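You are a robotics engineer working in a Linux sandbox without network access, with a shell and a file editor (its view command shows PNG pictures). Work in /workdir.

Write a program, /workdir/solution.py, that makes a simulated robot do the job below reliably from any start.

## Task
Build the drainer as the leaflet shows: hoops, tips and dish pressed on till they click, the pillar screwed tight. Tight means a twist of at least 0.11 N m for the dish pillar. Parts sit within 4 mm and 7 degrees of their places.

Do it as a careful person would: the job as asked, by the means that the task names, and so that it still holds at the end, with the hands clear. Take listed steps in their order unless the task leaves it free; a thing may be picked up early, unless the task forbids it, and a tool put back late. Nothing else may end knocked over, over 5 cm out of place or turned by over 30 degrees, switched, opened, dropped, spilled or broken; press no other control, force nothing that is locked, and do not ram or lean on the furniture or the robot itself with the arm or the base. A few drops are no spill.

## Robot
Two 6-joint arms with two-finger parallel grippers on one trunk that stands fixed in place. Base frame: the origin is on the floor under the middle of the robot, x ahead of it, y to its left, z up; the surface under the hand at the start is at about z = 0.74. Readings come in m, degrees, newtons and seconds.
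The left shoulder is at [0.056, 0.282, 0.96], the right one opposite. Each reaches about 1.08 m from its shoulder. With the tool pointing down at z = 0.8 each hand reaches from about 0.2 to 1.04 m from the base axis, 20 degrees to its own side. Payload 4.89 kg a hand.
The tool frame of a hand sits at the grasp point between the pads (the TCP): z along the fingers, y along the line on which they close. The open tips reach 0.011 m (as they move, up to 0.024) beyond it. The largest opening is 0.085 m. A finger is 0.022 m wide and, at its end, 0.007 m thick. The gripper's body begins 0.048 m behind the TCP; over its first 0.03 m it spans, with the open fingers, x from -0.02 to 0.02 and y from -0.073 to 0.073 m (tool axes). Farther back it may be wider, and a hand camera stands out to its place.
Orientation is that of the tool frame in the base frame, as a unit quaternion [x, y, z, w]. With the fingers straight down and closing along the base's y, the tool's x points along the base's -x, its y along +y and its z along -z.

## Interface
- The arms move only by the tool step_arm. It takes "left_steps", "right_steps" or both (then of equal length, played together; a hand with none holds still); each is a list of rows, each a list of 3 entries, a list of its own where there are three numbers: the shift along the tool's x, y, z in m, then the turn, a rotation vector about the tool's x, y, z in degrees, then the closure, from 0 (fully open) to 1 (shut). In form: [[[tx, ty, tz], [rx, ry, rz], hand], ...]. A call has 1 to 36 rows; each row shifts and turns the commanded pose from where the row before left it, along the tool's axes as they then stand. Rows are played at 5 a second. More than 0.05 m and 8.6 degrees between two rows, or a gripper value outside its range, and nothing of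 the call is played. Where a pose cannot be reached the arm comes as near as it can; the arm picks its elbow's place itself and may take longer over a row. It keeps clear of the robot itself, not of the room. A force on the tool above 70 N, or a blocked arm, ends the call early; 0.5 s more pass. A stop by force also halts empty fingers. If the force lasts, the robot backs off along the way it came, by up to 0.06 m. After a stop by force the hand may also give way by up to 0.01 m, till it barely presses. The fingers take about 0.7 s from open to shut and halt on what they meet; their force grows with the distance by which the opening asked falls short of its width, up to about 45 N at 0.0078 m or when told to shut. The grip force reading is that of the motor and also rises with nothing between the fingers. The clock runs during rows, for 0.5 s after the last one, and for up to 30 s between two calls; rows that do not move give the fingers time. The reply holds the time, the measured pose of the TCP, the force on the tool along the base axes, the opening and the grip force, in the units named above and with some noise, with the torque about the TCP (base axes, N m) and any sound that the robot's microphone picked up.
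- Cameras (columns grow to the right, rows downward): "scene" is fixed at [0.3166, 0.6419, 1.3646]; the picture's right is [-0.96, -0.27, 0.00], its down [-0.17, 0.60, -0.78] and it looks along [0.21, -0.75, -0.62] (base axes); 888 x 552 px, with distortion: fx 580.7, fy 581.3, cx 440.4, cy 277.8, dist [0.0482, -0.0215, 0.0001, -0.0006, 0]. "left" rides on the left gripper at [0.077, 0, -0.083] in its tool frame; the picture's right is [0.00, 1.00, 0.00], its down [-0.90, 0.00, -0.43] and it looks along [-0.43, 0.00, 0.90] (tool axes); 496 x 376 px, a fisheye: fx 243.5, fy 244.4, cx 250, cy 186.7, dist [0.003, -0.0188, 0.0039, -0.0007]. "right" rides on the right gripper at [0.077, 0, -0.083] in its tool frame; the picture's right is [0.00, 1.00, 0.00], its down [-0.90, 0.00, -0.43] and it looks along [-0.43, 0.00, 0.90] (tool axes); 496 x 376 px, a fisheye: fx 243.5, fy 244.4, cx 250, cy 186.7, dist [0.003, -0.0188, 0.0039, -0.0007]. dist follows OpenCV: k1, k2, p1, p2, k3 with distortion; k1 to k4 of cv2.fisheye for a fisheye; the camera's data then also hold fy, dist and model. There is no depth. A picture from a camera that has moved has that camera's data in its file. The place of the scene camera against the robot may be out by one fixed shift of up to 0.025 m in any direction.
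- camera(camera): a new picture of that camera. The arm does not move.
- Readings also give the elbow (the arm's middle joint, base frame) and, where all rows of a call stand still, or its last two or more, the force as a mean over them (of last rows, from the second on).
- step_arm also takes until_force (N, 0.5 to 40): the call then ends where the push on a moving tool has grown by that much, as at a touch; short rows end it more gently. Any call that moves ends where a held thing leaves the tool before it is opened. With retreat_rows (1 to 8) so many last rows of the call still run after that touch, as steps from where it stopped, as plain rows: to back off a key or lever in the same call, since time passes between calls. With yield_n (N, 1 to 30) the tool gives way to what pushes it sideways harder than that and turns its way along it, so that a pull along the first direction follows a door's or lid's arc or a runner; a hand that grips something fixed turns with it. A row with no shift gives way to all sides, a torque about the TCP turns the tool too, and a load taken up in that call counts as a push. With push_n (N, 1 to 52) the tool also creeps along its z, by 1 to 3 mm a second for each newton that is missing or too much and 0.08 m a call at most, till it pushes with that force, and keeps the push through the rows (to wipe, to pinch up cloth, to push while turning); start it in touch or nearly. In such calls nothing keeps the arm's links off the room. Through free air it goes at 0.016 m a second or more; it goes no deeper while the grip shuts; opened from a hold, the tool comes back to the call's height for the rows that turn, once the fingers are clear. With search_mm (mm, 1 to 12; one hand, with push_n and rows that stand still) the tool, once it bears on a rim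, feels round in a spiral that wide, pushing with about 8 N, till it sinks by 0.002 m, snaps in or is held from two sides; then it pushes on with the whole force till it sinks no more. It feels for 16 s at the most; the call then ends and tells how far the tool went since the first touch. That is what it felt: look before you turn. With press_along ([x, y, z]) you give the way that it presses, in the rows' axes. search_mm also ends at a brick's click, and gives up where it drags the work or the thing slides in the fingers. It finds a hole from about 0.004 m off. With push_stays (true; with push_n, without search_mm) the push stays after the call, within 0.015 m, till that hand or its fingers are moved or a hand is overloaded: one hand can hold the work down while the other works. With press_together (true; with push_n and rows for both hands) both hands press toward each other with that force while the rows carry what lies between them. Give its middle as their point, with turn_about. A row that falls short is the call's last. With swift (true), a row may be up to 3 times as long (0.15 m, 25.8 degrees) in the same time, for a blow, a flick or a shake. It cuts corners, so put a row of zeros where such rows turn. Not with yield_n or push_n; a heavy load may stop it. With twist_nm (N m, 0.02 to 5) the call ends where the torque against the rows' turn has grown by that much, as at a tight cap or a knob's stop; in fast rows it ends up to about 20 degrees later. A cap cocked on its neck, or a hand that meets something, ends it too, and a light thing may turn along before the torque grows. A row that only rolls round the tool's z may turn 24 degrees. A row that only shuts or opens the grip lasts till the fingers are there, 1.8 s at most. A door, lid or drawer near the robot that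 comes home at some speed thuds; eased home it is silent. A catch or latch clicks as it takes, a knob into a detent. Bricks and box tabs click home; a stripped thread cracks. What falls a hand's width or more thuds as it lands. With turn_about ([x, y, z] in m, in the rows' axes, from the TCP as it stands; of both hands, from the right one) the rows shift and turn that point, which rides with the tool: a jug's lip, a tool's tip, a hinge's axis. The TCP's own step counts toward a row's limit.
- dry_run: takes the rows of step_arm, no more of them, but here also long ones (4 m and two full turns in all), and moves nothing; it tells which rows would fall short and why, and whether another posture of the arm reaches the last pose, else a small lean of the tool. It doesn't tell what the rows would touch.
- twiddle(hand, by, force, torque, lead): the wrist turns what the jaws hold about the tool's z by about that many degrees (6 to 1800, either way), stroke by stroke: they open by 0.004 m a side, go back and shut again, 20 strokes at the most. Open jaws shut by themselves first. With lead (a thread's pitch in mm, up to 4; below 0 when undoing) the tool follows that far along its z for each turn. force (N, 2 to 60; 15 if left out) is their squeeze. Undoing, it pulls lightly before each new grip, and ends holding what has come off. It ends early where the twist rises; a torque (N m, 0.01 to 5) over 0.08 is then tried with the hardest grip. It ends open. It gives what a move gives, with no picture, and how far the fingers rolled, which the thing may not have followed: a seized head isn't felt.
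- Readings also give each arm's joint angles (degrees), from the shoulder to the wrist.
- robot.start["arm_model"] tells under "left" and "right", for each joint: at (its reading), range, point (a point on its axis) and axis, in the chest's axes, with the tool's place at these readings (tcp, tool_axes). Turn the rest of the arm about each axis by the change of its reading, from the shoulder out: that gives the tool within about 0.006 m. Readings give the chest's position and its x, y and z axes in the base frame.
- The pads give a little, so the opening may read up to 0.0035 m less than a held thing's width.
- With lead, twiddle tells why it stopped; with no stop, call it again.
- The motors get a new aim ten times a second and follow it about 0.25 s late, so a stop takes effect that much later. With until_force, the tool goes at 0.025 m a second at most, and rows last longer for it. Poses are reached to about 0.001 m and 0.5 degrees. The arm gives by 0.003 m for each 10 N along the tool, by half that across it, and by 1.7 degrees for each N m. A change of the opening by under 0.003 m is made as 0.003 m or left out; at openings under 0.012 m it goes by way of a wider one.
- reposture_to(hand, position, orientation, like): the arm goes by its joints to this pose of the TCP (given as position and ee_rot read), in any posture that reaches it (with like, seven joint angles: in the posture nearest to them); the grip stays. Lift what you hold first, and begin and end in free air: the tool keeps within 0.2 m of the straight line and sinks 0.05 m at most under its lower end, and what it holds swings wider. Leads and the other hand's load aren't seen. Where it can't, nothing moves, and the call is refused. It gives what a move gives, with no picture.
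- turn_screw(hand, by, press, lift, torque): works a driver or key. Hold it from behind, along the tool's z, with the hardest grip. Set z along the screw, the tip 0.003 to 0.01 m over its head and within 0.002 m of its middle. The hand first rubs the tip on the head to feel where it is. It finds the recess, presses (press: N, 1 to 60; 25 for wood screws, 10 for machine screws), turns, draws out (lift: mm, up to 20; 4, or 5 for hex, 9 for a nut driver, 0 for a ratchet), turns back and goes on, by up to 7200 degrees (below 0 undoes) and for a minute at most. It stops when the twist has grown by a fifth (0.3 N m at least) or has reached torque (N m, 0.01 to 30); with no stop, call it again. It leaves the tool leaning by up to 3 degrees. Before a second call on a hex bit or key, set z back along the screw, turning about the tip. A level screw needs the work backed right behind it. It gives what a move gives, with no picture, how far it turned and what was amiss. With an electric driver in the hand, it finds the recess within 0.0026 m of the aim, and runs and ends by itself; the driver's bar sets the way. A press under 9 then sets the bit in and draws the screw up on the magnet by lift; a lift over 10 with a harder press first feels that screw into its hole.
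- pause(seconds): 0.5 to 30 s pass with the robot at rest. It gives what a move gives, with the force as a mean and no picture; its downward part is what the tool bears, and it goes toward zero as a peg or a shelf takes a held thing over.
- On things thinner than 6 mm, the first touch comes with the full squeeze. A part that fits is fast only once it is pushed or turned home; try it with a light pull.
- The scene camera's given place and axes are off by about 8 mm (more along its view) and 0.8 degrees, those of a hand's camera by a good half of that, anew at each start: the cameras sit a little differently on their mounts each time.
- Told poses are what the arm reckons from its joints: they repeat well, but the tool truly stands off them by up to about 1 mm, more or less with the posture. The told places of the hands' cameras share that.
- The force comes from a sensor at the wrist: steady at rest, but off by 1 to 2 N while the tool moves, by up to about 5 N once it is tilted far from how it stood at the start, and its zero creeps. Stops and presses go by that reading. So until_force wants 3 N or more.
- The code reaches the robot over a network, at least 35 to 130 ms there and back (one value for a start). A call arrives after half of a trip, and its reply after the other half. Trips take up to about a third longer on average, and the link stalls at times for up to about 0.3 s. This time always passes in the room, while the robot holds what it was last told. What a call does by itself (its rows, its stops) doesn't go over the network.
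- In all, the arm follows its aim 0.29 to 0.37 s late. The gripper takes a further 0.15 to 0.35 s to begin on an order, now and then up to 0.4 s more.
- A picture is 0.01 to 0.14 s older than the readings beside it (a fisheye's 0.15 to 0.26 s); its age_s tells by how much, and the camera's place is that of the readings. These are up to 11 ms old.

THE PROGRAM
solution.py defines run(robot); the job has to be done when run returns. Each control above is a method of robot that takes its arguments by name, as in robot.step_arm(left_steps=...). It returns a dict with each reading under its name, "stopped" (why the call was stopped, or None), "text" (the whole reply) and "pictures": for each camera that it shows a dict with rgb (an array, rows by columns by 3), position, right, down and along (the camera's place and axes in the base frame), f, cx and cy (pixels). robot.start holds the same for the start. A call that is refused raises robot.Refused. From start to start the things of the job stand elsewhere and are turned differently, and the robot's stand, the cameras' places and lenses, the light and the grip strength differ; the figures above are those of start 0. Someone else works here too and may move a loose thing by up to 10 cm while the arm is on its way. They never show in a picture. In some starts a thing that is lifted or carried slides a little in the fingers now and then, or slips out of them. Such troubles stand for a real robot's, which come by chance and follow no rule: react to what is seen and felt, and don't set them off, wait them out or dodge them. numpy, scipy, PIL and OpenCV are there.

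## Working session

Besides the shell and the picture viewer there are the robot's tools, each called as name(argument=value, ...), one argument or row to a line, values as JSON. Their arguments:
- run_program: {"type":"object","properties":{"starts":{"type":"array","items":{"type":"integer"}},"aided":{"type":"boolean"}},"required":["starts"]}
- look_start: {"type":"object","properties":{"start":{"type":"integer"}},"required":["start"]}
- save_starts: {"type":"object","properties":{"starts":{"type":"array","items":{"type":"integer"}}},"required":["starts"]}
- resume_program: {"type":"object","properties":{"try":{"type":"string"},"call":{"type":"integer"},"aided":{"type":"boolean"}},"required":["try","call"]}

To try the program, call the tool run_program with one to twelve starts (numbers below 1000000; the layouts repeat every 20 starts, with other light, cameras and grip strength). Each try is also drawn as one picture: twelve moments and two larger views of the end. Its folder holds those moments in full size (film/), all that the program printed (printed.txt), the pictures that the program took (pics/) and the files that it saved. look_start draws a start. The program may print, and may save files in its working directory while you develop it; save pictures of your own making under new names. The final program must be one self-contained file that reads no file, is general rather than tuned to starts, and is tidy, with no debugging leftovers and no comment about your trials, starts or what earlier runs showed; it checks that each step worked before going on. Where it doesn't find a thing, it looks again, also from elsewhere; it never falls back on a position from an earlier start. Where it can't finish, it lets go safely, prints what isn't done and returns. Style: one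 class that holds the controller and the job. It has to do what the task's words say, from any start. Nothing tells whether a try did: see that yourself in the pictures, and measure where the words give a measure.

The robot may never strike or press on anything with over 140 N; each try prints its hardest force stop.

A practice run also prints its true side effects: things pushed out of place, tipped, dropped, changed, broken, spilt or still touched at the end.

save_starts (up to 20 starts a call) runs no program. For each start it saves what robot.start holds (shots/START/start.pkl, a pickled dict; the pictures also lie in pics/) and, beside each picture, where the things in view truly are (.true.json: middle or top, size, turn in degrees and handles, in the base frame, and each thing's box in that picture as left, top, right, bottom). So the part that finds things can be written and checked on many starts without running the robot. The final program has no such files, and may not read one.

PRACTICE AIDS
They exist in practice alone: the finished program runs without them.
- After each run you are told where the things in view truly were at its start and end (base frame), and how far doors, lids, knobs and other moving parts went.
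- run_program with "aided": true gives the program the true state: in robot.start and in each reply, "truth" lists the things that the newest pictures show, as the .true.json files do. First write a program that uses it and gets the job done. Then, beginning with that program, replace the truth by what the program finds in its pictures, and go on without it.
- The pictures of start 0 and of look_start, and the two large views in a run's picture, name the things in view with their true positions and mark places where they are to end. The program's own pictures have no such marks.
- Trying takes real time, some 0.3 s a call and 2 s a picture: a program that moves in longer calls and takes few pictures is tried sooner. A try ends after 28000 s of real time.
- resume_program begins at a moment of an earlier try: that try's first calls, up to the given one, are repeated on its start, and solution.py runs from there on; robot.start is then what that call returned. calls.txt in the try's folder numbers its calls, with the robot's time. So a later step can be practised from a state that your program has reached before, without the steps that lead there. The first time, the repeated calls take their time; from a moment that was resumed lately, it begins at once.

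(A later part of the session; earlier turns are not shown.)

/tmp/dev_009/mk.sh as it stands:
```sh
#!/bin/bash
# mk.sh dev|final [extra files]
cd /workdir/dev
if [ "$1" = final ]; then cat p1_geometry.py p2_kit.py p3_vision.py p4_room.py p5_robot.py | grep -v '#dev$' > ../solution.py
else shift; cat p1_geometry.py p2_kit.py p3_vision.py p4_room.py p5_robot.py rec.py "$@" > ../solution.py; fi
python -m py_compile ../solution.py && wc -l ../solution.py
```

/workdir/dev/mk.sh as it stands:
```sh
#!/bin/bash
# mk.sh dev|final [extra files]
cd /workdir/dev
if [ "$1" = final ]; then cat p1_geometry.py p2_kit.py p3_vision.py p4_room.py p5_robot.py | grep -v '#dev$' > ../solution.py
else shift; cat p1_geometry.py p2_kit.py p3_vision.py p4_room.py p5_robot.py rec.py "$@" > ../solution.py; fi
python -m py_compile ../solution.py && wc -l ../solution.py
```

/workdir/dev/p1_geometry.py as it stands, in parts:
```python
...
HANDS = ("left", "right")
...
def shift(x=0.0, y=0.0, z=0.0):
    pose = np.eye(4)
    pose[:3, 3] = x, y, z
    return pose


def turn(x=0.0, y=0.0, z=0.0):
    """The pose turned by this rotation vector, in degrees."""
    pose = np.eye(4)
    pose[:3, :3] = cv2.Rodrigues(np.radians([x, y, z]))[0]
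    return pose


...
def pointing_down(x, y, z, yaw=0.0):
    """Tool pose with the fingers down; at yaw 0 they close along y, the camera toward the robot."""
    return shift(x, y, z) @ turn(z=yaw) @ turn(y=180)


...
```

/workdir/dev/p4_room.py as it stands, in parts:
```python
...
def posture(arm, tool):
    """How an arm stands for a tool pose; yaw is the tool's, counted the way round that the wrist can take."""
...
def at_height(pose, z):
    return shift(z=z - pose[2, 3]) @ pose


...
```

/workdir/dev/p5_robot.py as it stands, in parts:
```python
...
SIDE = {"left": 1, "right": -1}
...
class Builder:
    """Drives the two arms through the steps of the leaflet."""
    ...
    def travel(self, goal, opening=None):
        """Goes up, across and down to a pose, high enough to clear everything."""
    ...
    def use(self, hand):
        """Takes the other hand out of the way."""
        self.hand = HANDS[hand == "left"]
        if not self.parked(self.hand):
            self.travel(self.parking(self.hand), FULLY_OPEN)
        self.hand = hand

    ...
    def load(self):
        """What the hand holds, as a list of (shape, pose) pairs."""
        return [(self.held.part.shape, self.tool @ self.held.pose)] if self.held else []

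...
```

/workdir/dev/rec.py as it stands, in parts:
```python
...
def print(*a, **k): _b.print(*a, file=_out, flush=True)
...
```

```bash
cd /workdir/dev; cat p3*.py
```

```text
# ---------------------------------------------------------------- pictures

FINGER_MASKS = {}
COLOURS = (BLUE, GREY, WHITE, FLOOR, STEEL, DARK)
WHOLE = (*COLOURS, WIRE)


def told_pose(picture):
    pose = shift(*picture["position"])
    u, _, vt = np.linalg.svd(np.array([picture["right"], picture["down"], picture["along"]]).T)
    pose[:3, :3] = u @ vt
    return pose


def make_view(picture, camera, tool, opening):
    """A hand camera's picture with its lens and its pose; the camera's mount corrects the pose that is told."""
    tool = tool.copy()
    tool[:3, :3] = told_pose(picture)[:3, :3] @ camera.place[:3, :3].T
    told = tool @ camera.place
    rgb = cv2.GaussianBlur(picture["rgb"].astype(np.float32), (0, 0), 0.6)
    warmth = np.log((rgb[..., 0] + 12) / (rgb[..., 2] + 12))
    return Record(image=np.dstack([rgb, warmth]), told=told, pose=told @ camera.mount, tool=tool, opening=opening,
                  neutral=camera.neutral, focus=np.array([picture["f"], picture["fy"]]),
                  centre=np.array([picture["cx"], picture["cy"]]), lens=np.array(picture["dist"]))


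def project(view, points, pose=None):
    pose = view.pose if pose is None else pose
    local = (points - pose[:3, 3].astype(points.dtype)) @ pose[:3, :3].astype(points.dtype)
    off = np.hypot(local[..., 0], local[..., 1]) + 1e-9
    angle = np.minimum(np.arctan2(off, local[..., 2]), 1.5)
    square, (k1, k2, k3, k4) = angle * angle, view.lens.tolist()
    scale = angle * (1 + square * (k1 + square * (k2 + square * (k3 + square * k4)))) / off
    return local[..., :2] * scale[..., None] * view.focus.astype(points.dtype) + view.centre.astype(points.dtype)


def in_picture(view, pixels, border=3):
    rows, columns = view.image.shape[:2]
    return ((pixels > border).all(-1) & (pixels < (columns - 1 - border, rows - 1 - border)).all(-1)
            & (np.linalg.norm(pixels - view.centre, axis=-1) < 0.98 * view.focus[0]))


def sample(image, pixels):
    """The image at these sub-pixel places."""
    flat = pixels.reshape(-1, 2).astype(np.float32)
    grid = np.vstack([flat, np.zeros((1024 - len(flat) % 1024, 2), np.float32)]).reshape(-1, 1024, 2)
    values = cv2.remap(image, grid, None, cv2.INTER_LINEAR, borderMode=cv2.BORDER_REPLICATE)
    return values.reshape((-1,) + image.shape[2:])[:len(flat)].reshape(pixels.shape[:-1] + image.shape[2:])


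def own_gripper(view):
    """The camera's own gripper as a (shape, pose) pair, a little grown, since it hides things."""
    key = round(view.opening / MM)
    if key not in FINGER_MASKS:
        FINGER_MASKS[key] = shape(*[(piece, ROBOT) for piece in gripper_pieces(key * MM, 1.2)])
    return FINGER_MASKS[key], view.tool


def contour(view, body, pose, others=(), colours=COLOURS):
    """The points of a body's outline that this view should show, with the colours on either side.

    With WIRE among the colours the outline is whole: it takes in the stretches where only the shading differs."""
    eye = apply(inverse(pose), view.pose[:3, 3])
    edges = body.edges
    sight = edges[:, :3] - eye
    rim = (sight * edges[:, 6:9]).sum(1) * (sight * edges[:, 9:12]).sum(1) < 0
    rim &= np.isin(body.colours, colours)
    edges, sight, inner = edges[rim], sight[rim], body.colours[rim]
    out = unit(np.cross(sight, edges[:, 3:6]))
    out *= np.sign((out * (edges[:, 6:9] + edges[:, 9:12])).sum(1))[:, None]
    distance = np.linalg.norm(sight, axis=1)
    pixel = distance[:, None] / view.focus[0]
    things = [(body, pose), own_gripper(view), *others]
    depth, outer = cast(view.pose[:3, 3], unit(sight + 0.4 * pixel * out) @ pose[:3, :3].T, things)
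    keep = (depth > distance - 2.5 * pixel[:, 0]) & (outer != ROBOT) & (outer != WIRE)
    if WIRE in colours:
        keep &= cast(view.pose[:3, 3], unit(sight + 0.4 * pixel * out) @ pose[:3, :3].T, things[:1])[1] != inner
        outer = np.where((inner != BLUE) & np.isin(outer, (GREY, FLOOR)) | (outer == inner), STEEL, outer)
    else:
        keep &= outer != inner
        beyond = cast(view.pose[:3, 3], unit(sight + 2.0 * pixel * out)[keep] @ pose[:3, :3].T, things)[1]
        keep[keep] = (beyond == outer[keep]) | (inner[keep] == DARK)
    pixels = project(view, apply(pose, edges[:, :3]))
    keep &= in_picture(view, pixels)
    edges, pixels = edges[keep], pixels[keep]
    along = project(view, apply(pose, edges[:, :3] + edges[:, 3:6] * edges[:, 12:] / 2)) - pixels
    across = unit(along[:, ::-1] * (1, -1))
    across *= np.sign((across * (project(view, apply(pose, edges[:, :3] + out[keep] * MM)) - pixels)).sum(1))[:, None]
    return Record(view=view, points=edges[:, :3], across=across, inner=inner[keep], outer=outer[keep],
                  length=np.minimum(2 * np.linalg.norm(along, axis=1), 6.0))


def find_edges(line, pixels, reach):
    """Looks across a contour, up to reach pixels each way, for the colour step that belongs there."""
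    offsets = np.arange(-reach - 1, reach + 1.01, 0.5)
    along = line.across[:, ::-1] * (1, -1)
    places = pixels[:, None] + offsets[:, None] * line.across[:, None]
    profile = sum(sample(line.view.image, places + side * along[:, None]) for side in (-1, 0, 1)) / 3
    step = profile[:, 2:] - profile[:, :-2]
    level = profile[..., :3].mean((1, 2))[:, None] + 40
    redder, lighter, warmer = (step[..., 0] - step[..., 2]) / level, step[..., :3].mean(-1) / level, step[..., 3]
    inner, outer = line.inner[:, None], line.outer[:, None]
    pale = ramp(profile[:, -3:, 3].max(1) - line.view.neutral, 0.2, 0.1)[:, None] * (inner != FLOOR)
    strength = np.select(
        [inner == DARK, outer == DARK, inner == BLUE, outer == BLUE,
         (inner == STEEL) | (outer == STEEL), outer == WOOD, inner == GREY, outer == GREY],
        [lighter, -lighter, redder, -redder, np.abs(lighter) + 0.5 * np.abs(warmer), warmer + 0.5 * pale * np.abs(lighter),
         1.6 * warmer + 0.15 * lighter, -1.6 * warmer - 0.15 * lighter], np.abs(lighter))
    peaks = (strength[:, 1:-1] >= strength[:, :-2]) & (strength[:, 1:-1] > strength[:, 2:])
    offsets = offsets[2:-2]
    merit = np.minimum(strength[:, 1:-1], 0.25) * peaks * np.exp(-(offsets / reach) ** 2)
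    best, rows = merit.argmax(1), np.arange(len(pixels))
    before, top, after = (strength[rows, best + k] for k in range(3))
    line.offset = offsets[best] + 0.25 * np.clip((after - before) / (2 * top - before - after + 1e-9), -1, 1)
    line.clear = np.clip((top - 0.012) / 0.04, 0, 1) * (merit[rows, best] > 0)
    line.target = (pixels * line.across).sum(1) + line.offset


def adjust(lines, place, values, spread, reaches):
    """Finds the values with which place(line, values) puts the contours on the pictures' edges.

    spread is how far each value may be from zero. Returns the values and their covariance."""
    values, spread = np.array(values, float), np.asarray(spread, float)

    def misses(trial):
        return np.concatenate([(place(line, trial) * line.across).sum(1) - line.target for line in lines])

    for reach in reaches:
        for line in lines:
            find_edges(line, place(line, values), reach)
        trust = np.concatenate([line.clear * line.length for line in lines]) / 12
        base = misses(values)
        slopes = np.array([(misses(values + 1e-3 * d) - base) * 1e3 if d.any() else 0 * base
                           for d in np.diag(spread)]).T
        prior, step = values / np.where(spread > 0, spread, np.inf), np.zeros(len(values))
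        for _ in range(6):
            weight = trust / (1 + ((base + slopes @ step) / (0.22 * reach)) ** 2) / (0.22 * reach) ** 2
            normal = slopes.T @ (slopes * weight[:, None]) + np.eye(len(values))
            step = -np.linalg.solve(normal, slopes.T @ (weight * base) + prior)
        values = values + step * spread
    for line in lines:
        find_edges(line, place(line, values), 2.5)
    return values, np.linalg.inv(normal) * np.outer(spread, spread)


def agreement(lines):
    """The share of the contours' length that lies on an edge in the pictures."""
    length = sum(line.length.sum() for line in lines)
    return sum((line.length * line.clear * (np.abs(line.offset) < 1.3)).sum() for line in lines) / (length + 15)


def fit(body, pose, views, spread, rounds=((7, 4), (3, 2)), others=(), frames=None, colours=COLOURS):
    """Refines a body's pose on the views; spread (m and degrees) is how far off it may be.

    With frames (a pose for each view) the pose is given in these, as for a thing in the fingers."""
    frames = frames or [np.eye(4)] * len(views)
    values, found = np.zeros(6), Record(pose=pose, quality=0.0, seen=0.0, lines=[])
    for reaches in rounds:
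        lines = []
        for view, frame in zip(views, frames):
            line = contour(view, body, frame @ found.pose, others, colours)
            line.eye = inverse(frame) @ view.pose
            lines += [line] if len(line.points) > 3 else []
        if not lines:
            break
        values, cover = adjust(lines, lambda line, step: project(
            line.view, apply(nudged(pose, step), line.points), line.eye), values, spread, reaches)
        found = Record(pose=nudged(pose, values), step=values, doubt=np.sqrt(np.diag(cover)), lines=lines,
                       quality=agreement(lines), seen=sum(line.length.sum() for line in lines))
    return found


def calibrate(tray, views):
    """How a hand's camera truly sits on its mount, from views of the tray with the hand turned."""
    values = np.zeros(12 + 3 * len(views))
    spread = [0.02, 0.02, 0, 0, 0, 3] + [0.005] * 3 + [0.5] * 3 + [0.0002] * 3 * len(views)

    def mount(trial):
        return shift(*trial[6:9]) @ turn(*trial[9:12])

    def place(line, trial):
        points = apply(nudged(tray, trial[:6]), line.points) + trial[line.slot:line.slot + 3]
        return project(line.view, points, line.view.told @ mount(trial))

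    for reaches, colours in (((16, 10, 6), [FLOOR]), ((5, 3), [FLOOR, GREY]), ((2.5, 2), [FLOOR, GREY])):
        lines = []
        for k, view in enumerate(views):
            view.pose = view.told @ mount(values)
            lines.append(contour(view, TRAY, nudged(tray, values[:6]), colours=colours))
            lines[-1].slot = 12 + 3 * k
        values, _ = adjust(lines, place, values, spread, reaches)
    for view in views:
        view.pose = view.told @ mount(values)
    return Record(mount=mount(values), tray=nudged(tray, values[:6]), quality=agreement(lines))


def neutral_warmth(tray, views):
    """The warmth that a camera gives to the tray's plain floor."""
    spots = apply(tray, [[-0.042, y, TRAY_FLOOR * MM] for y in np.linspace(-0.12, 0.12, 25)])
    pixels = [project(view, spots) for view in views]
    return np.median(np.concatenate([sample(v.image, p[in_picture(v, p)])[:, 3] for v, p in zip(views, pixels)]))


# ---------------------------------------------------------------- finding things in several views

CELL, LAYER, GROUND = 0.003, 0.006, 0.002
BOARD_SLOPE = 2.5


def silhouette(view, things, grow=0):
    """Mask of the pixels that the (shape, pose) pairs cover."""
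    mask = np.zeros(view.image.shape[:2], np.uint8)
    for body, pose in things:
        for piece in body.solids:
            pixels = project(view, apply(pose, np.vstack([piece.corners, piece.edges[:, :3]])))
            cv2.fillConvexPoly(mask, cv2.convexHull(pixels.round().astype(np.int32)), 1)
    return cv2.dilate(mask, np.ones((2 * grow + 1,) * 2, np.uint8)) > 0


def slide(body, pose, before, after):
    """How far, in the tool's axes, a part held at this pose has slid down between two views of that hand."""
    shown = silhouette(before, [(body, before.tool @ pose)], 1) & ~silhouette(before, [own_gripper(before)], 1)
    pixels, down = np.argwhere(shown)[:, ::-1], -after.tool[2, :3]
    points = apply(before.tool @ pose, body.edges[:, :3])
    points = points[KDTree(project(before, points)).query(pixels)[1]]
    flow = project(before, points + before.tool[:3, :3] @ down * MM) - project(before, points)

    def steps(view, at):
        ahead, behind = (np.log(sample(view.image, at + side * unit(flow))[:, :3] + 20) for side in (1, -1))
        return unit(ahead - behind) * np.minimum(np.linalg.norm(ahead - behind, axis=1), 0.2)[:, None]

    first, distances = steps(before, pixels), np.arange(0, 10, 0.5)
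    first *= np.linalg.norm(first, axis=1, keepdims=True)
    likeness = np.array([np.abs((first * steps(after, pixels + flow * d)).sum(1)).sum() for d in distances])
    return down * distances[likeness.argmax()] * MM * (likeness.max() > 1.15 * likeness[:3].max())


def ramp(values, low, high):
    return np.clip((values - low) / (high - low), 0, 1)


def colour_classes(view, hidden=(), tray=None):
    """For each pixel: is it usable, and is it blue, not wood, neither of these nor the tray's floor, or dark."""
    rows, columns = view.image.shape[:2]
    usable = in_picture(view, np.dstack(np.meshgrid(np.arange(columns), np.arange(rows))))
    usable &= ~silhouette(view, [own_gripper(view), *hidden], 3)
    red, green, _, warmth = np.moveaxis(view.image, 2, 0)
    warmth = warmth - view.neutral
    wood = ramp(warmth, 0.12, 0.26) * ramp((red - green) / (green + 12), -0.06, 0.0)
    level = view.image[..., :3].mean(2)
    level = level / np.percentile(level[usable & ((wood > 0.9) | (wood.max() <= 0.9))], 60)
    blue = ramp(warmth, -0.26, -0.42)
    plain = (1 - wood) * (1 - blue)
    floor = tray is not None and silhouette(view, [(TRAY, tray)]) & usable
    if np.any(floor):
        plain[floor] *= ramp(np.abs(level[floor] / np.percentile(level[floor], 70) - 1), 0.1, 0.25)
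    maps = [np.ones_like(blue), blue, 1 - wood, plain, (1 - blue) * ramp(level, 0.72, 0.55)]
    return (np.dstack(maps) * usable[..., None]).astype(np.float32)


def occupancy(views, low, high, heights, cell=CELL, hidden=(), least=1.5, tray=None):
    """For a grid over the table: in what share of the views each cell shows each colour class."""
    xs, ys = (np.arange(a, b, cell, dtype=np.float32) for a, b in zip(low, high))
    points = np.stack(np.meshgrid(xs, ys, np.float32(0), indexing="ij"), -1)[:, :, 0]
    total = np.zeros((5, len(heights), len(xs), len(ys)), np.float32)
    for view in views:
        classes = colour_classes(view, hidden, tray)
        for k, height in enumerate(heights):
            points[..., 2] = TABLE + height
            total[:, k] += np.moveaxis(cv2.remap(classes, project(view, points), None, cv2.INTER_NEAREST), 2, 0)
    total[1:] /= np.maximum(total[0], least)
    return Record(low=np.array(low), count=total[0], solid=total[2],
                  share={BLUE: total[1], FLOOR: total[2], GREY: total[3], WHITE: total[3], DARK: total[4]})


def template(body):
    """Points inside a body and points just outside it, for each of its colours."""
    if not hasattr(body, "template"):
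        step = np.clip(body.radius / 20, 0.002, 0.006)
        axes = [np.arange(a - 0.012, b + 0.012, step) for a, b in zip(body.corners.min(0), body.corners.max(0))]
        points = np.stack(np.meshgrid(*axes), -1).reshape(-1, 3) + 1e-4
        body.template, shuffle = {}, np.random.default_rng(0).permutation
        for colour in {s.colour for s in body.solids} & ({FLOOR} if body is TRAY else {BLUE, GREY, WHITE, DARK}):
            away = outside([s for s in body.solids if s.colour == colour], points)
            inner, outer = points[away < (step / 2 if colour == DARK else 0)], points[(away > 0.006) & (away < 0.011)]
            if colour in (DARK, FLOOR):
                outer = outer[np.abs(outer[:, 2] - inner[:, 2].mean()) < 0.005]
            body.template[colour] = shuffle(inner)[:70], shuffle(outer)[:110]
    return body.template


def candidates(grid, body, rest, yaws, count):
    """The likeliest poses of a body that lies on the table in the pose rest, each with a score."""
    border = int(body.radius / CELL * 2) + 8
    layers, rows, columns = grid.count.shape
    padded = {colour: np.pad(grid.share[colour] ** 2, ((0, 0), (border,) * 2, (border,) * 2))
              for colour in template(body)}
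    best, best_yaw = np.zeros((rows, columns), np.float32), np.zeros((rows, columns))
    for yaw in yaws:
        score = np.zeros_like(best)
        for colour, groups in template(body).items():
            for sign, points in zip((1, -1), groups):
                points = apply(turn(z=yaw) @ rest, points)
                points = points[points[:, 2] > 0]
                total = np.zeros_like(best)
                for (i, j), height in zip((points[:, :2] / CELL).round().astype(int) + border, points[:, 2]):
                    total += padded[colour][min(int(height / LAYER), layers - 1), i:i + rows, j:j + columns]
                score += sign * total / len(points) / len(padded)
        best_yaw[score > best] = yaw
        best = np.maximum(best, score)
    peaks = np.argwhere((best == ndimage.maximum_filter(best, 9)) & (best > 0.15))
    peaks = sorted(peaks, key=lambda at: -best[tuple(at)])[:count]
    return [(best[tuple(at)], shift(*(grid.low + at * CELL), TABLE) @ turn(z=best_yaw[tuple(at)]) @ rest)
            for at in peaks]


def best_views(views, body, pose, count):
    """The nearest of the views that show this place."""
    middle = apply(pose, body.middle)

    def shows(view):
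        way = middle - view.pose[:3, 3]
        return (in_picture(view, project(view, middle), 15)
                and cast(view.pose[:3, 3], unit(way)[None], [own_gripper(view)])[0][0] > np.linalg.norm(way))

    return sorted(filter(shows, views), key=lambda view: np.linalg.norm(view.pose[:3, 3] - middle))[:count]


def find_tray(views, load=()):
    """The best fit of the tray; load holds what is built on it, as (shape, pose on the tray) pairs."""
    grid = occupancy(views, (0.35, -0.45), (0.9, 0.45), [0.008], least=1)
    guesses = [pose @ turn(z=flip) for _, pose in candidates(grid, TRAY, np.eye(4), range(-90, 90, 3), 2)
               for flip in (0, 180)]
    fits = [fit(TRAY, pose, best_views(views, TRAY, pose, 1), [0.01, 0.01, 0.01, 0, 0, 3], ((9, 5), (3, 2)),
                [(body, pose @ place) for body, place in load]) for pose in guesses]
    return max(fits, key=lambda found: found.quality, default=None)


def freedom(kind, pose, distance):
    """How far a loose part may be from this pose, for fit."""
    if standing(pose):
        return [distance, distance, 0, 0, 0, 2000 * distance if KINDS[kind].symmetry else 0]
    return [distance, distance, 0.0005, 1, 1, 2500 * distance]


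def overlap(a, b):
    """Whether two parts would take up the same room."""
    inner = np.vstack([points[0] for points in template(KINDS[b.kind].shape).values()])
    return np.mean(outside(KINDS[a.kind].shape.solids, apply(inverse(a.pose) @ b.pose, inner)) < 0.002) > 0.12


def guess_parts(views, grid, kind, rest, count, known):
    """The best fitting places for a part that rests in this way."""
    body, fallen = KINDS[kind].shape, not upright(rest)
    yaws = np.arange(0, 360 if fallen else KINDS[kind].symmetry or 1, 0.3 / body.radius)
    for _, pose in candidates(grid, body, rest, yaws, count):
        starts = [pose]
        if fallen:
            starts += [shift(*(step * pose[:2, 2])) @ pose for step in (-0.006, 0.006)]
            starts += [about(apply(start, body.middle), turn(z=180)) @ start for start in starts]
        near = best_views(views, body, pose, 4)
        best = max((fit(body, start, near, freedom(kind, pose, 0.004), ((5, 3), (2.5, 2)), known) for start in starts),
                   key=lambda found: found.quality)
        yield Record(kind=kind, pose=best.pose, quality=best.quality)


def volume(views, low, high, known, ground):
    """Grids over the table, by x, y and z: the colours that known things don't explain, and the room that is taken."""
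    heights, origin = np.arange(-CELL / 2, 0.15, CELL), np.array([*low - CELL / 2, TABLE - CELL])
    blues = [(Record(solids=[s for s in body.solids if s.colour == BLUE]), pose) for body, pose in known]
    shares = occupancy(views, low, high, heights, hidden=[thing for thing in known if thing[0] is not TRAY],
                       tray=next(pose for body, pose in known if body is TRAY)).share
    shares[BLUE] = occupancy(views, low, high, heights, hidden=blues).share[BLUE]
    shares = {colour: np.moveaxis(share, 0, 2) ** 2 for colour, share in shares.items()}
    edges = [corner + CELL * np.arange(size + 1) for corner, size in zip(origin, shares[BLUE].shape)]
    filled = np.histogramdd(np.vstack([apply(pose, skin(body)) for body, pose in known]), edges)[0] > 0
    cells = (np.moveaxis(np.indices(filled.shape[:2]), 0, 2) * CELL + low - ground.low) / GROUND
    under = heights < sample(ground.heights, cells[..., ::-1])[..., None]
    return Record(origin=origin, shares=shares, taken=under | ndimage.binary_closing(filled, np.ones((3, 3, 1))))


def tumbles(room, body, count):
    """The likeliest poses, in any attitude, of a body that shows its colours and lies as low as other things let it."""
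    random, points = np.random.default_rng(0), template(body)
    colour = BLUE if BLUE in points else min(points)
    anchors = points[colour][0]
    pivot, core = anchors.mean(0), np.vstack([body.middles, *[inner for inner, _ in points.values()]])

    def at(field, spots, turns, places):
        cells = (((spots - pivot) @ turns.transpose(0, 2, 1) + (places - room.origin)[:, None]) / CELL).astype(int)
        return field.ravel()[np.ravel_multi_index(np.moveaxis(cells, 2, 0), field.shape, mode="clip")].mean(1)

    def merit(turns, places):
        fill = np.mean([at(room.shares[c], inner, turns, places) - at(room.shares[c], outer, turns, places)
                        for c, (inner, outer) in points.items()], 0)
        return fill - 1.5 * at(room.taken, core, turns, places) - 2 * (places + turns @ (core.mean(0) - pivot))[:, 2]

    cells = np.argwhere((room.shares[colour] > 0.5) & ~room.taken)
    if len(cells) < 20:
        return []
    turns = Rotation.from_quat(random.normal(size=(8000, 4))).as_matrix()
    places = room.origin + CELL * (random.choice(cells, 8000) + 0.5)
    places -= np.einsum("nij,nj->ni", turns, random.choice(anchors, 8000) - pivot)
    merits = merit(turns, places)
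    for size, keep in zip(np.geomspace(1, 0.12, 70), np.geomspace(1200, 200, 70).astype(int)):
        order = np.argsort(-merits)[:keep]
        turns, places, merits = turns[order], places[order], merits[order]
        steps = size * random.normal(size=(keep, 6)) * (random.random((keep, 6)) < 0.5)
        trial = turns @ Rotation.from_rotvec(0.4 * steps[:, 3:]).as_matrix(), places + 0.006 * steps[:, :3]
        better = (trial_merits := merit(*trial)) > merits
        turns[better], places[better], merits[better] = trial[0][better], trial[1][better], trial_merits[better]
    poses, marks = [], []
    for k in np.argsort(-merits):
        pose = shift(*places[k] - turns[k] @ pivot)
        pose[:3, :3] = turns[k]
        corners = apply(pose, body.corners)
        mark = np.r_[corners.min(0), corners.max(0), pose[:3, 3]]
        if len(poses) < count and all(np.abs(mark - other).max() > 0.01 for other in marks):
            poses, marks = poses + [pose], marks + [mark]
    return poses


def clearance(body, pose, things):
    """How far a body is from the table and the (shape, pose) pairs; below zero where it is in them."""
    points = apply(pose, body.edges[:, :3])
    near = [outside(other.solids, apply(inverse(place), points)).min() for other, place in things
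            if np.linalg.norm(apply(place, other.middle) - apply(pose, body.middle)) < body.radius + other.radius + 0.01]
    return min([points[:, 2].min() - TABLE, *near])


def guess_tumbled(views, room, kind, known):
    """The best fitting poses for a part that may have fallen anyhow, also onto the tray or other parts."""
    body = KINDS[kind].shape

    def refit(pose, angle, colours):
        return fit(body, pose, best_views(views, body, pose, 5), [0.003] * 3 + [angle] * 3, ((5, 3), (2.5, 2)),
                   known, colours=colours)

    starts = tumbles(room, body, 12)
    if kind == "hoop" and starts:
        sleeve = max((refit(pose, 5, [BLUE]) for pose in starts), key=lambda found: found.quality).pose
        starts += [sleeve @ about((0, 0, SLEEVE * MM), turn(x=roll)) for roll in range(0, 360, 8)]
    fits = [refit(pose, 4, WHOLE) for pose in starts if -0.007 < clearance(body, pose, known) < 0.015]
    for found in sorted(fits, key=lambda found: -found.quality)[:5]:
        found = refit(found.pose, 2, WHOLE)
        pose = found.pose
        print("      tumbled", kind, round(found.quality, 2), pose[:3, 3].round(4), pose[:3, 2].round(2), round(clearance(body, pose, known) / MM, 1))  #dev
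        if -0.004 < clearance(body, pose, known) < 0.006:
            on_table = pose[2, 2] > 0.997 and pose[2, 3] < TABLE + 0.003
            yield Record(kind=kind, pose=levelled(pose) if on_table else pose, quality=found.quality - 0.05)


def identify(views, wanted, low, high, known, ground):
    """Finds up to wanted[kind] parts between two corners of the table: the clear ones first, as they hide others."""
    parts = []

    def missing(kind):
        return wanted[kind] - sum(part.kind == kind for part in parts)

    for clear, fallen in ((0.75, False), (0.75, True), (0.62, True), (0, True)):
        if not any(map(missing, wanted)):
            break
        things = [*known, *[(KINDS[part.kind].shape, part.pose) for part in parts]]
        grid = occupancy(views, low, high, np.arange(LAYER / 2, 0.1, LAYER), hidden=things)
        guesses = [guess for kind in filter(missing, wanted) for rest in [np.eye(4)] + KINDS[kind].fallen * fallen
                   for guess in guess_parts(views, grid, kind, rest, missing(kind) + 6, things)]
        if ground and clear < 0.75:
            room = volume(views, low, high, things, ground)
            guesses += [guess for kind in filter(missing, wanted) for guess in guess_tumbled(views, room, kind, things)]
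        for guess in sorted(guesses, key=lambda guess: -guess.quality):
            if (guess.quality > max(clear, KINDS[guess.kind].convincing) and missing(guess.kind)
                    and not any(overlap(guess, part) or overlap(part, guess) for part in parts)):
                parts.append(guess)
    return parts


def fixtures(views, low, high, known):
    """A map of the heights of all else that stands on the table."""
    cell, heights = 2 * CELL, np.arange(LAYER / 2, 0.27, 2 * LAYER)
    grid = occupancy(views, low, high, heights, cell, known, least=0.5)
    filled = (grid.solid > 0.8) | (grid.count < 0.5)
    filled[0] = ndimage.binary_opening((grid.solid[0] > 0.8) & (grid.count[0] > 1.5), np.ones((2, 2)))
    other_table = ndimage.binary_dilation(np.mean(grid.solid[0] > 0.5, 0) > 0.85, iterations=3)
    filled[0][:, other_table] = False
    carved = np.cumprod(filled, 0).sum(0) * 2 * LAYER
    patches, _ = ndimage.label(ndimage.minimum_filter(ndimage.maximum_filter(filled[0], 5), 5))
    boards = (np.bincount(patches.ravel())[patches] * cell ** 2 > 0.015) & (patches > 0)
    leaning = np.minimum(ndimage.maximum_filter(carved, 7), 0.02 + BOARD_SLOPE * cell * np.cumsum(boards, 0))
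    return ndimage.zoom(np.where(boards, leaning, carved), round(cell / GROUND), order=0).astype(np.float32)
```

```bash
cd /workdir; python - <<'E'
import pickle,numpy as np
np.set_printoptions(suppress=True,precision=3)
s=pickle.load(open('runs/010_start40/log.pkl','rb'))
for h in ('left','right'):
    m=s['arm_model'][h]
    print(h); print(np.c_[np.array(m['point']),np.array(m['axis']),m['at']]); print(m['range'], m['tcp'])
E
grep -n -B3 -A3 "other arm" runs/010_start40/log.txt | head -60
```

```text
left
[[  0.06    0.42    0.      0.      0.     -1.      7.33 ]
 [  0.042   0.283   0.      0.128   0.992   0.     12.68 ]
 [  0.042   0.283   0.      0.      0.      0.      0.   ]
 [  0.152   0.401   0.415   0.128   0.992   0.     90.75 ]
 [  0.53    0.352   0.324  -0.128  -0.992   0.    103.42 ]
 [  0.514   0.227   0.324   0.992  -0.128  -0.     89.98 ]
 [  0.613   0.214   0.224   0.      0.      1.      7.34 ]]
[[-170.0, 170.0], [-95.0, 112.0], [0.0, 0.0], [2.0, 164.0], [-66.0, 273.0], [-170.0, 170.0], [-175.0, 175.0]] [0.6127, 0.2138, 0.0815]
right
[[  0.06   -0.42    0.      0.      0.      1.     -5.2  ]
 [  0.072  -0.283   0.      0.091   0.996   0.     22.89 ]
 [  0.072  -0.283   0.      0.      0.      0.      0.   ]
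 [  0.225  -0.428   0.392   0.091   0.996   0.     85.12 ]
 [  0.597  -0.462   0.27   -0.091  -0.996   0.    108.05 ]
 [  0.608  -0.335   0.27   -0.996   0.091  -0.001  90.01 ]
 [  0.708  -0.344   0.17    0.001  -0.     -1.     -5.25 ]]
[[-170.0, 170.0], [-95.0, 112.0], [0.0, 0.0], [2.0, 164.0], [-66.0, 273.0], [-170.0, 170.0], [-175.0, 175.0]] [0.7078, -0.3445, 0.0283]
```

```bash
cd /workdir/dev; cat > e4.py <<'E'


def run(robot):
    b = Builder(robot); rng = np.random.default_rng(1); out = []
    for hand in HANDS: b.use(hand)
    for hand in HANDS:
        b.use(hand); b.travel(pointing_down(0.55, 0.05 * SIDE[hand], 1.0)); arm = b.arms[hand]; n = 0
        while n < 260:
            a, lean = rng.uniform(0, 2 * np.pi), 72 * rng.random() ** 0.5
            pose = shift(rng.uniform(0.33, 0.62), rng.uniform(-0.42, 0.48), rng.uniform(0.78, 0.98)) @ turn(x=lean * np.cos(a), y=lean * np.sin(a)) @ pointing_down(0, 0, 0, rng.uniform(-180, 180))
            s = posture(arm, pose)
            if not (0.27 < s.stretch < 0.99 and s.roll < 163 and s.skew < 0.85) or s.joints[:, 0].min() > 0.36: continue
            rows = b.rows([at_height(pose, 1.0), pose], 0.045)
            if len(rows) > 36: continue
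            n += 1
            try: t = robot.dry_run(**{hand + '_steps': rows})['text']
            except robot.Refused as e: t = 'REFUSED ' + str(e)
            out.append((hand, pose, s.joints, s.stretch, s.roll, s.skew, len(rows), t))
    _pickle.dump(out, open('probe.pkl', 'wb'))
E
./mk.sh dev e4.py
```

```text
1722 ../solution.py
```

run_program(
  starts=[0],
)

```text
start 0: the program ran to its end; ended at 47 s after 527 calls; force stops 0; side effects: none; picture: runs/011_start0/film.png
truly, at the start (base frame, m): cup peg middle [0.728, -0.03, 0.787], turned -39.0 degrees; cup peg middle [0.737, -0.169, 0.787], turned 123.0 degrees; cup peg middle [0.492, -0.301, 0.787], turned -118.0 degrees; cup peg middle [0.68, -0.308, 0.787], turned 179.0 degrees; chopstick cup middle [0.574, -0.277, 0.78], turned 158.0 degrees; cup divider middle [0.389, -0.334, 0.787], turned 103.0 degrees; plate hoop middle [0.431, 0.285, 0.776], turned -171.0 degrees; plate hoop middle [0.485, 0.243, 0.776], turned 166.0 degrees; plate hoop middle [0.542, 0.247, 0.776], turned -169.0 degrees; plate hoop middle [0.588, 0.236, 0.776], turned 179.0 degrees; plate hoop middle [0.726, 0.235, 0.776], turned -178.0 degrees; plate hoop middle [0.666, 0.242, 0.776], turned 166.0 degrees; peg tip middle [0.449, -0.007, 0.751], turned 112.0 degrees; peg tip middle [0.397, -0.074, 0.751], turned -69.0 degrees; peg tip middle [0.386, 0.205, 0.751], turned -23.0 degrees; peg tip middle [0.505, -0.229, 0.751], turned 145.0 degrees
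truly, at the end (base frame, m): cup peg middle [0.728, -0.03, 0.787], turned -39.0 degrees; cup peg middle [0.737, -0.169, 0.787], turned 123.0 degrees; cup peg middle [0.492, -0.301, 0.787], turned -118.0 degrees; cup peg middle [0.68, -0.308, 0.787], turned 179.0 degrees; chopstick cup middle [0.574, -0.277, 0.78], turned 158.0 degrees; cup divider middle [0.389, -0.334, 0.787], turned 103.0 degrees; plate hoop middle [0.431, 0.285, 0.776], turned -171.0 degrees; plate hoop middle [0.485, 0.243, 0.776], turned 166.0 degrees; plate hoop middle [0.542, 0.247, 0.776], turned -169.0 degrees; plate hoop middle [0.588, 0.236, 0.776], turned 179.0 degrees; plate hoop middle [0.726, 0.235, 0.776], turned -178.0 degrees; plate hoop middle [0.666, 0.242, 0.776], turned 166.0 degrees; peg tip middle [0.449, -0.007, 0.751], turned 112.0 degrees; peg tip middle [0.397, -0.074, 0.751], turned -69.0 degrees; peg tip middle [0.386, 0.205, 0.751], turned -23.0 degrees; peg tip middle [0.505, -0.229, 0.751], turned 145.0 degrees
```

```bash
cd /workdir; python - <<'E'
import pickle,numpy as np,re,collections
np.set_printoptions(suppress=True,precision=3,linewidth=200)
o=pickle.load(open('runs/011_start0/probe.pkl','rb'))
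print(len(o))
c=collections.Counter(re.sub(r'[-\d.]+','N',t[-1])[:260] for t in o)
for k,v in c.most_common(14): print(v,repr(k))
E
```

```text
520
472 'every row is in reach'
7 'right hand would fall short: row N, N (row N: the arm would meet the other arm; short by N m and N degrees; no clear posture reaches the last pose from here; it does with the tool turned by [N, N, N] degrees about the base axes)'
4 'left hand would fall short: row N, N, N, N (row N: the arm would meet the other arm; short by N m and N degrees; no clear posture reaches the last pose from here; it does with the tool turned by [N, N, N] degrees about the base axes)'
3 'right hand would fall short: row N, N, N, N (row N: the arm would meet the other arm; short by N m and N degrees; no clear posture reaches the last pose from here; it does with the tool turned by [N, N, N] degrees about the base axes)'
3 'right hand would fall short: row N, N, N, N, N, N, N (row N: the arm would meet the other arm; short by N m and N degrees; no clear posture reaches the last pose from here)'
2 "left hand would fall short: row N, N (row N: the arm would meet the robot's body; short by N m and N degrees; another posture of the arm reaches the last pose)"
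2 'left hand would fall short: row N, N (row N: the arm would meet the other arm; short by N m and N degrees; no clear posture reaches the last pose from here; it does with the tool turned by [N, N, N] degrees about the base axes)'
2 'left hand would fall short: row N, N, N, N, N (row N: the arm would meet the other arm; short by N m and N degrees; no clear posture reaches the last pose from here)'
2 "left hand would fall short: row N, N, N, N (row N: the arm would meet the robot's body; short by N m and N degrees; another posture of the arm reaches the last pose)"
2 'right hand would fall short: row N, N, N, N, N, N (row N: the arm would meet the other arm; short by N m and N degrees; no clear posture reaches the last pose from here; it does with the tool turned by [N, N, N] degrees about the base axes)'
2 "right hand would fall short: row N (row N: the arm would meet the robot's body; short by N m and N degrees; no clear posture reaches the last pose from here; it does with the tool turned by [N, N, N] degrees about the base axes)"
2 "right hand would fall short: row N, N (row N: the arm would meet the robot's body; short by N m and N degrees; no clear posture reaches the last pose from here; it does with the tool turned by [N, N, N] degrees about the base axes)"
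1 'left hand would fall short: row N, N, N, N, N, N, N, N, N, N, N (row N: the arm would meet the other arm; short by N m and N degrees; no clear posture reaches the last pose from here; it does with the tool turned by [N, N, N] degrees about the base axes)'
1 'left hand would fall short: row N, N, N (row N: the arm would meet the other arm; short by N m and N degrees; no clear posture reaches the last pose from here; it does with the tool turned by [N, N, N] degrees about the base axes)'
```

```bash
cd /workdir; python - <<'E'
import pickle,numpy as np,re,collections
import matplotlib; matplotlib.use('Agg'); import matplotlib.pyplot as P
np.set_printoptions(suppress=True,precision=3,linewidth=200)
o=pickle.load(open('runs/011_start0/probe.pkl','rb'))
f,ax=P.subplots(1,3,figsize=(15,7))
for h,pose,j,st,ro,sk,n,t in o:
    s=1 if h=='right' else -1
    col='0.6' if 'every' in t else 'r' if 'other arm' in t else 'b' if 'body' in t else 'g'
    for k in range(3): ax[k].plot(j[k,0],s*j[k,1],'o',c=col,ms=3 if col=='0.6' else 5)
    if col in 'bg': print(h,j.ravel(),round(st,2),round(ro),round(sk,2),n,t[20:130])
a=np.linspace(0,6.3,100)
for x in ax:
    x.set_aspect(1); x.grid()
    for r in (0.3,0.35): x.plot(0.06+r*np.cos(a),0.42+r*np.sin(a),'k',lw=.5)
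    x.set_xlim(0,.6)
P.tight_layout(); P.savefig('v/s.png',dpi=80)
E
```

```text
Traceback (most recent call last):
  File "<stdin>", line 2, in <module>
ModuleNotFoundError: No module named 'matplotlib'
```

View /workdir/v/s.png

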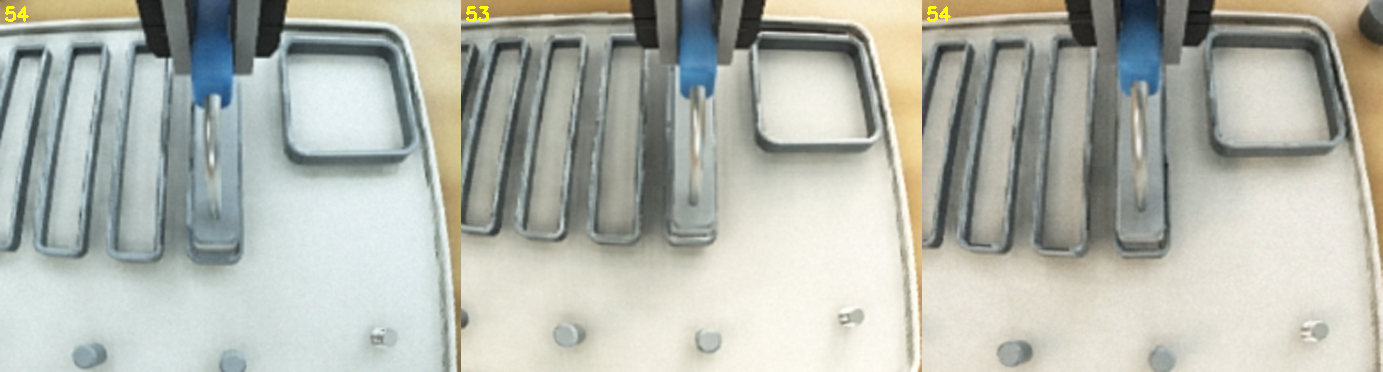

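```bash
cd /workdir; python - <<'E'
import pickle,numpy as np,re,cv2
np.set_printoptions(suppress=True,precision=3,linewidth=200)
o=pickle.load(open('runs/011_start0/probe.pkl','rb'))
ims=[np.full((800,450,3),255,np.uint8) for _ in range(3)]
px=lambda x,y:(int(x*700+20),int(420-y*700))
for im in ims:
    for v in np.arange(-.5,.61,.1): cv2.line(im,px(0,v),px(.6,v),(220,)*3); cv2.line(im,px(v,-.6),px(v,.6),(220,)*3)
    for r in (.3,.35): cv2.circle(im,px(.06,.42),int(r*700),(0,0,0))
    cv2.circle(im,px(0,0),4,(0,0,0),-1)
for h,pose,j,st,ro,sk,n,t in o:
    s=1 if h=='right' else -1
    col=(150,)*3 if 'every' in t else (0,0,255) if 'other arm' in t else (255,0,0) if 'body' in t else (0,160,0)
    for k in range(3): cv2.circle(ims[k],px(j[k,0],s*j[k,1]),2 if 'every' in t else 4,col,-1)
    if col[2]==0: print(h,j.ravel(),round(st,2),round(ro),round(sk,2),n,t[20:130])
cv2.imwrite('v/s.png',np.hstack(ims))
E
```

```text
left [ 0.4   -0.157  0.921  0.353 -0.105  0.85   0.453 -0.015  0.85 ] 0.73 118 0.84 26  short: row 19, 20 (row 19: the arm would meet the robot's body; short by 0.006 m and 6.0 degrees; another pos
left [ 0.313 -0.257  0.931  0.264 -0.175  0.9    0.378 -0.106  0.9  ] 0.76 119 0.83 30  short: row 23, 25, 26, 27, 28, 29 (row 23: the arm would meet the robot's body; short by 0.008 m and 5.0 degr
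left [ 0.28  -0.321  1.054  0.238 -0.237  1.019  0.358 -0.177  1.019] 0.82 126 0.83 28  short: row 24, 26, 27 (row 24: the arm would meet the robot's body; short by 0.011 m and 6.0 degrees; no clea
left [ 0.258 -0.466  0.98   0.222 -0.372  0.977  0.347 -0.324  0.977] 0.98 70 0.68 25  short: row 15, 16, 18, 22, 23, 24 (row 15: joint 3 at its end (1 is at the shoulder); short by 0.019 m and 5.
left [ 0.404 -0.414  0.967  0.353 -0.329  0.986  0.468 -0.261  0.986] 0.97 162 0.67 21  short: row 14 (row 14: joint 3 at its end (1 is at the shoulder); short by 0.006 m and 2.0 degrees; another p
left [ 0.292 -0.461  0.993  0.253 -0.369  0.998  0.376 -0.316  0.998] 0.98 6 0.6 18  short: row 11, 16, 17 (row 11: joint 3 at its end (1 is at the shoulder); short by 0.033 m and 5.0 degrees; n
left [ 0.254 -0.43   0.915  0.23  -0.37   0.992  0.354 -0.32   0.992] 0.98 35 0.79 20  short: row 14, 19 (row 14: joint 3 at its end (1 is at the shoulder); short by 0.023 m and 7.0 degrees; no cl
left [ 0.312 -0.047  1.037  0.272 -0.003  0.957  0.37   0.088  0.957] 0.56 152 0.78 28  short: row 21, 22, 23, 24 (row 21: the arm would meet the robot's body; short by 0.002 m and 5.0 degrees; ano
left [ 0.346 -0.089  1.027  0.289 -0.027  0.973  0.388  0.063  0.973] 0.59 150 0.82 28  short: row 23, 24 (row 23: the arm would meet the robot's body; short by 0.002 m and 6.0 degrees; another pos
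left [0.391 0.162 1.017 0.298 0.194 1.031 0.342 0.321 1.031] 0.38 125 0.85 25  short: row 20, 22, 23, 24 (row 20: the arm would meet the robot's body; short by 0.007 m and 3.0 degrees; no 
left [0.38  0.005 1.037 0.334 0.041 0.955 0.415 0.147 0.955] 0.55 156 0.81 27  short: row 20, 21, 22, 23 (row 20: the arm would meet the robot's body; short by 0.002 m and 7.0 degrees; ano
right [0.322 0.424 0.902 0.288 0.354 0.966 0.409 0.296 0.966] 0.97 78 0.78 28 l short: row 15, 16, 17, 18, 19, 20, 21, 25, 26, 27 (row 15: joint 3 at its end (1 is at the shoulder); short 
right [ 0.233 -0.145  0.906  0.19  -0.174  0.821  0.264 -0.286  0.821] 0.34 14 0.27 16 l short: row 15 (row 15: the arm would meet the robot's body; short by 0.031 m and 0.0 degrees; no clear postu
right [ 0.11  -0.14   0.891  0.085 -0.171  0.799  0.191 -0.254  0.799] 0.32 62 0.61 17 l short: row 15, 16 (row 15: the arm would meet the robot's body; short by 0.028 m and 0.0 degrees; no clear p
right [0.24  0.44  0.904 0.214 0.37  0.97  0.34  0.323 0.97 ] 0.97 60 0.74 16 l short: row 9, 12, 13, 14, 15 (row 9: joint 3 at its end (1 is at the shoulder); short by 0.009 m and 1.0 deg
right [ 0.212 -0.153  0.919  0.166 -0.184  0.835  0.242 -0.295  0.835] 0.31 160 0.25 24 l short: row 23 (row 23: the arm would meet the robot's body; short by 0.028 m and 0.0 degrees; no clear postu
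right [0.16  0.151 0.875 0.141 0.109 0.786 0.265 0.055 0.786] 0.67 60 0.73 17 l short: row 15, 16 (row 15: the arm would meet the robot's body; short by 0.037 m and 0.0 degrees; no clear p
right [0.407 0.413 1.122 0.356 0.329 1.106 0.471 0.259 1.106] 0.99 129 0.6 15 l short: row 11 (row 11: joint 3 at its end (1 is at the shoulder); short by 0.005 m and 1.0 degrees; another 
```

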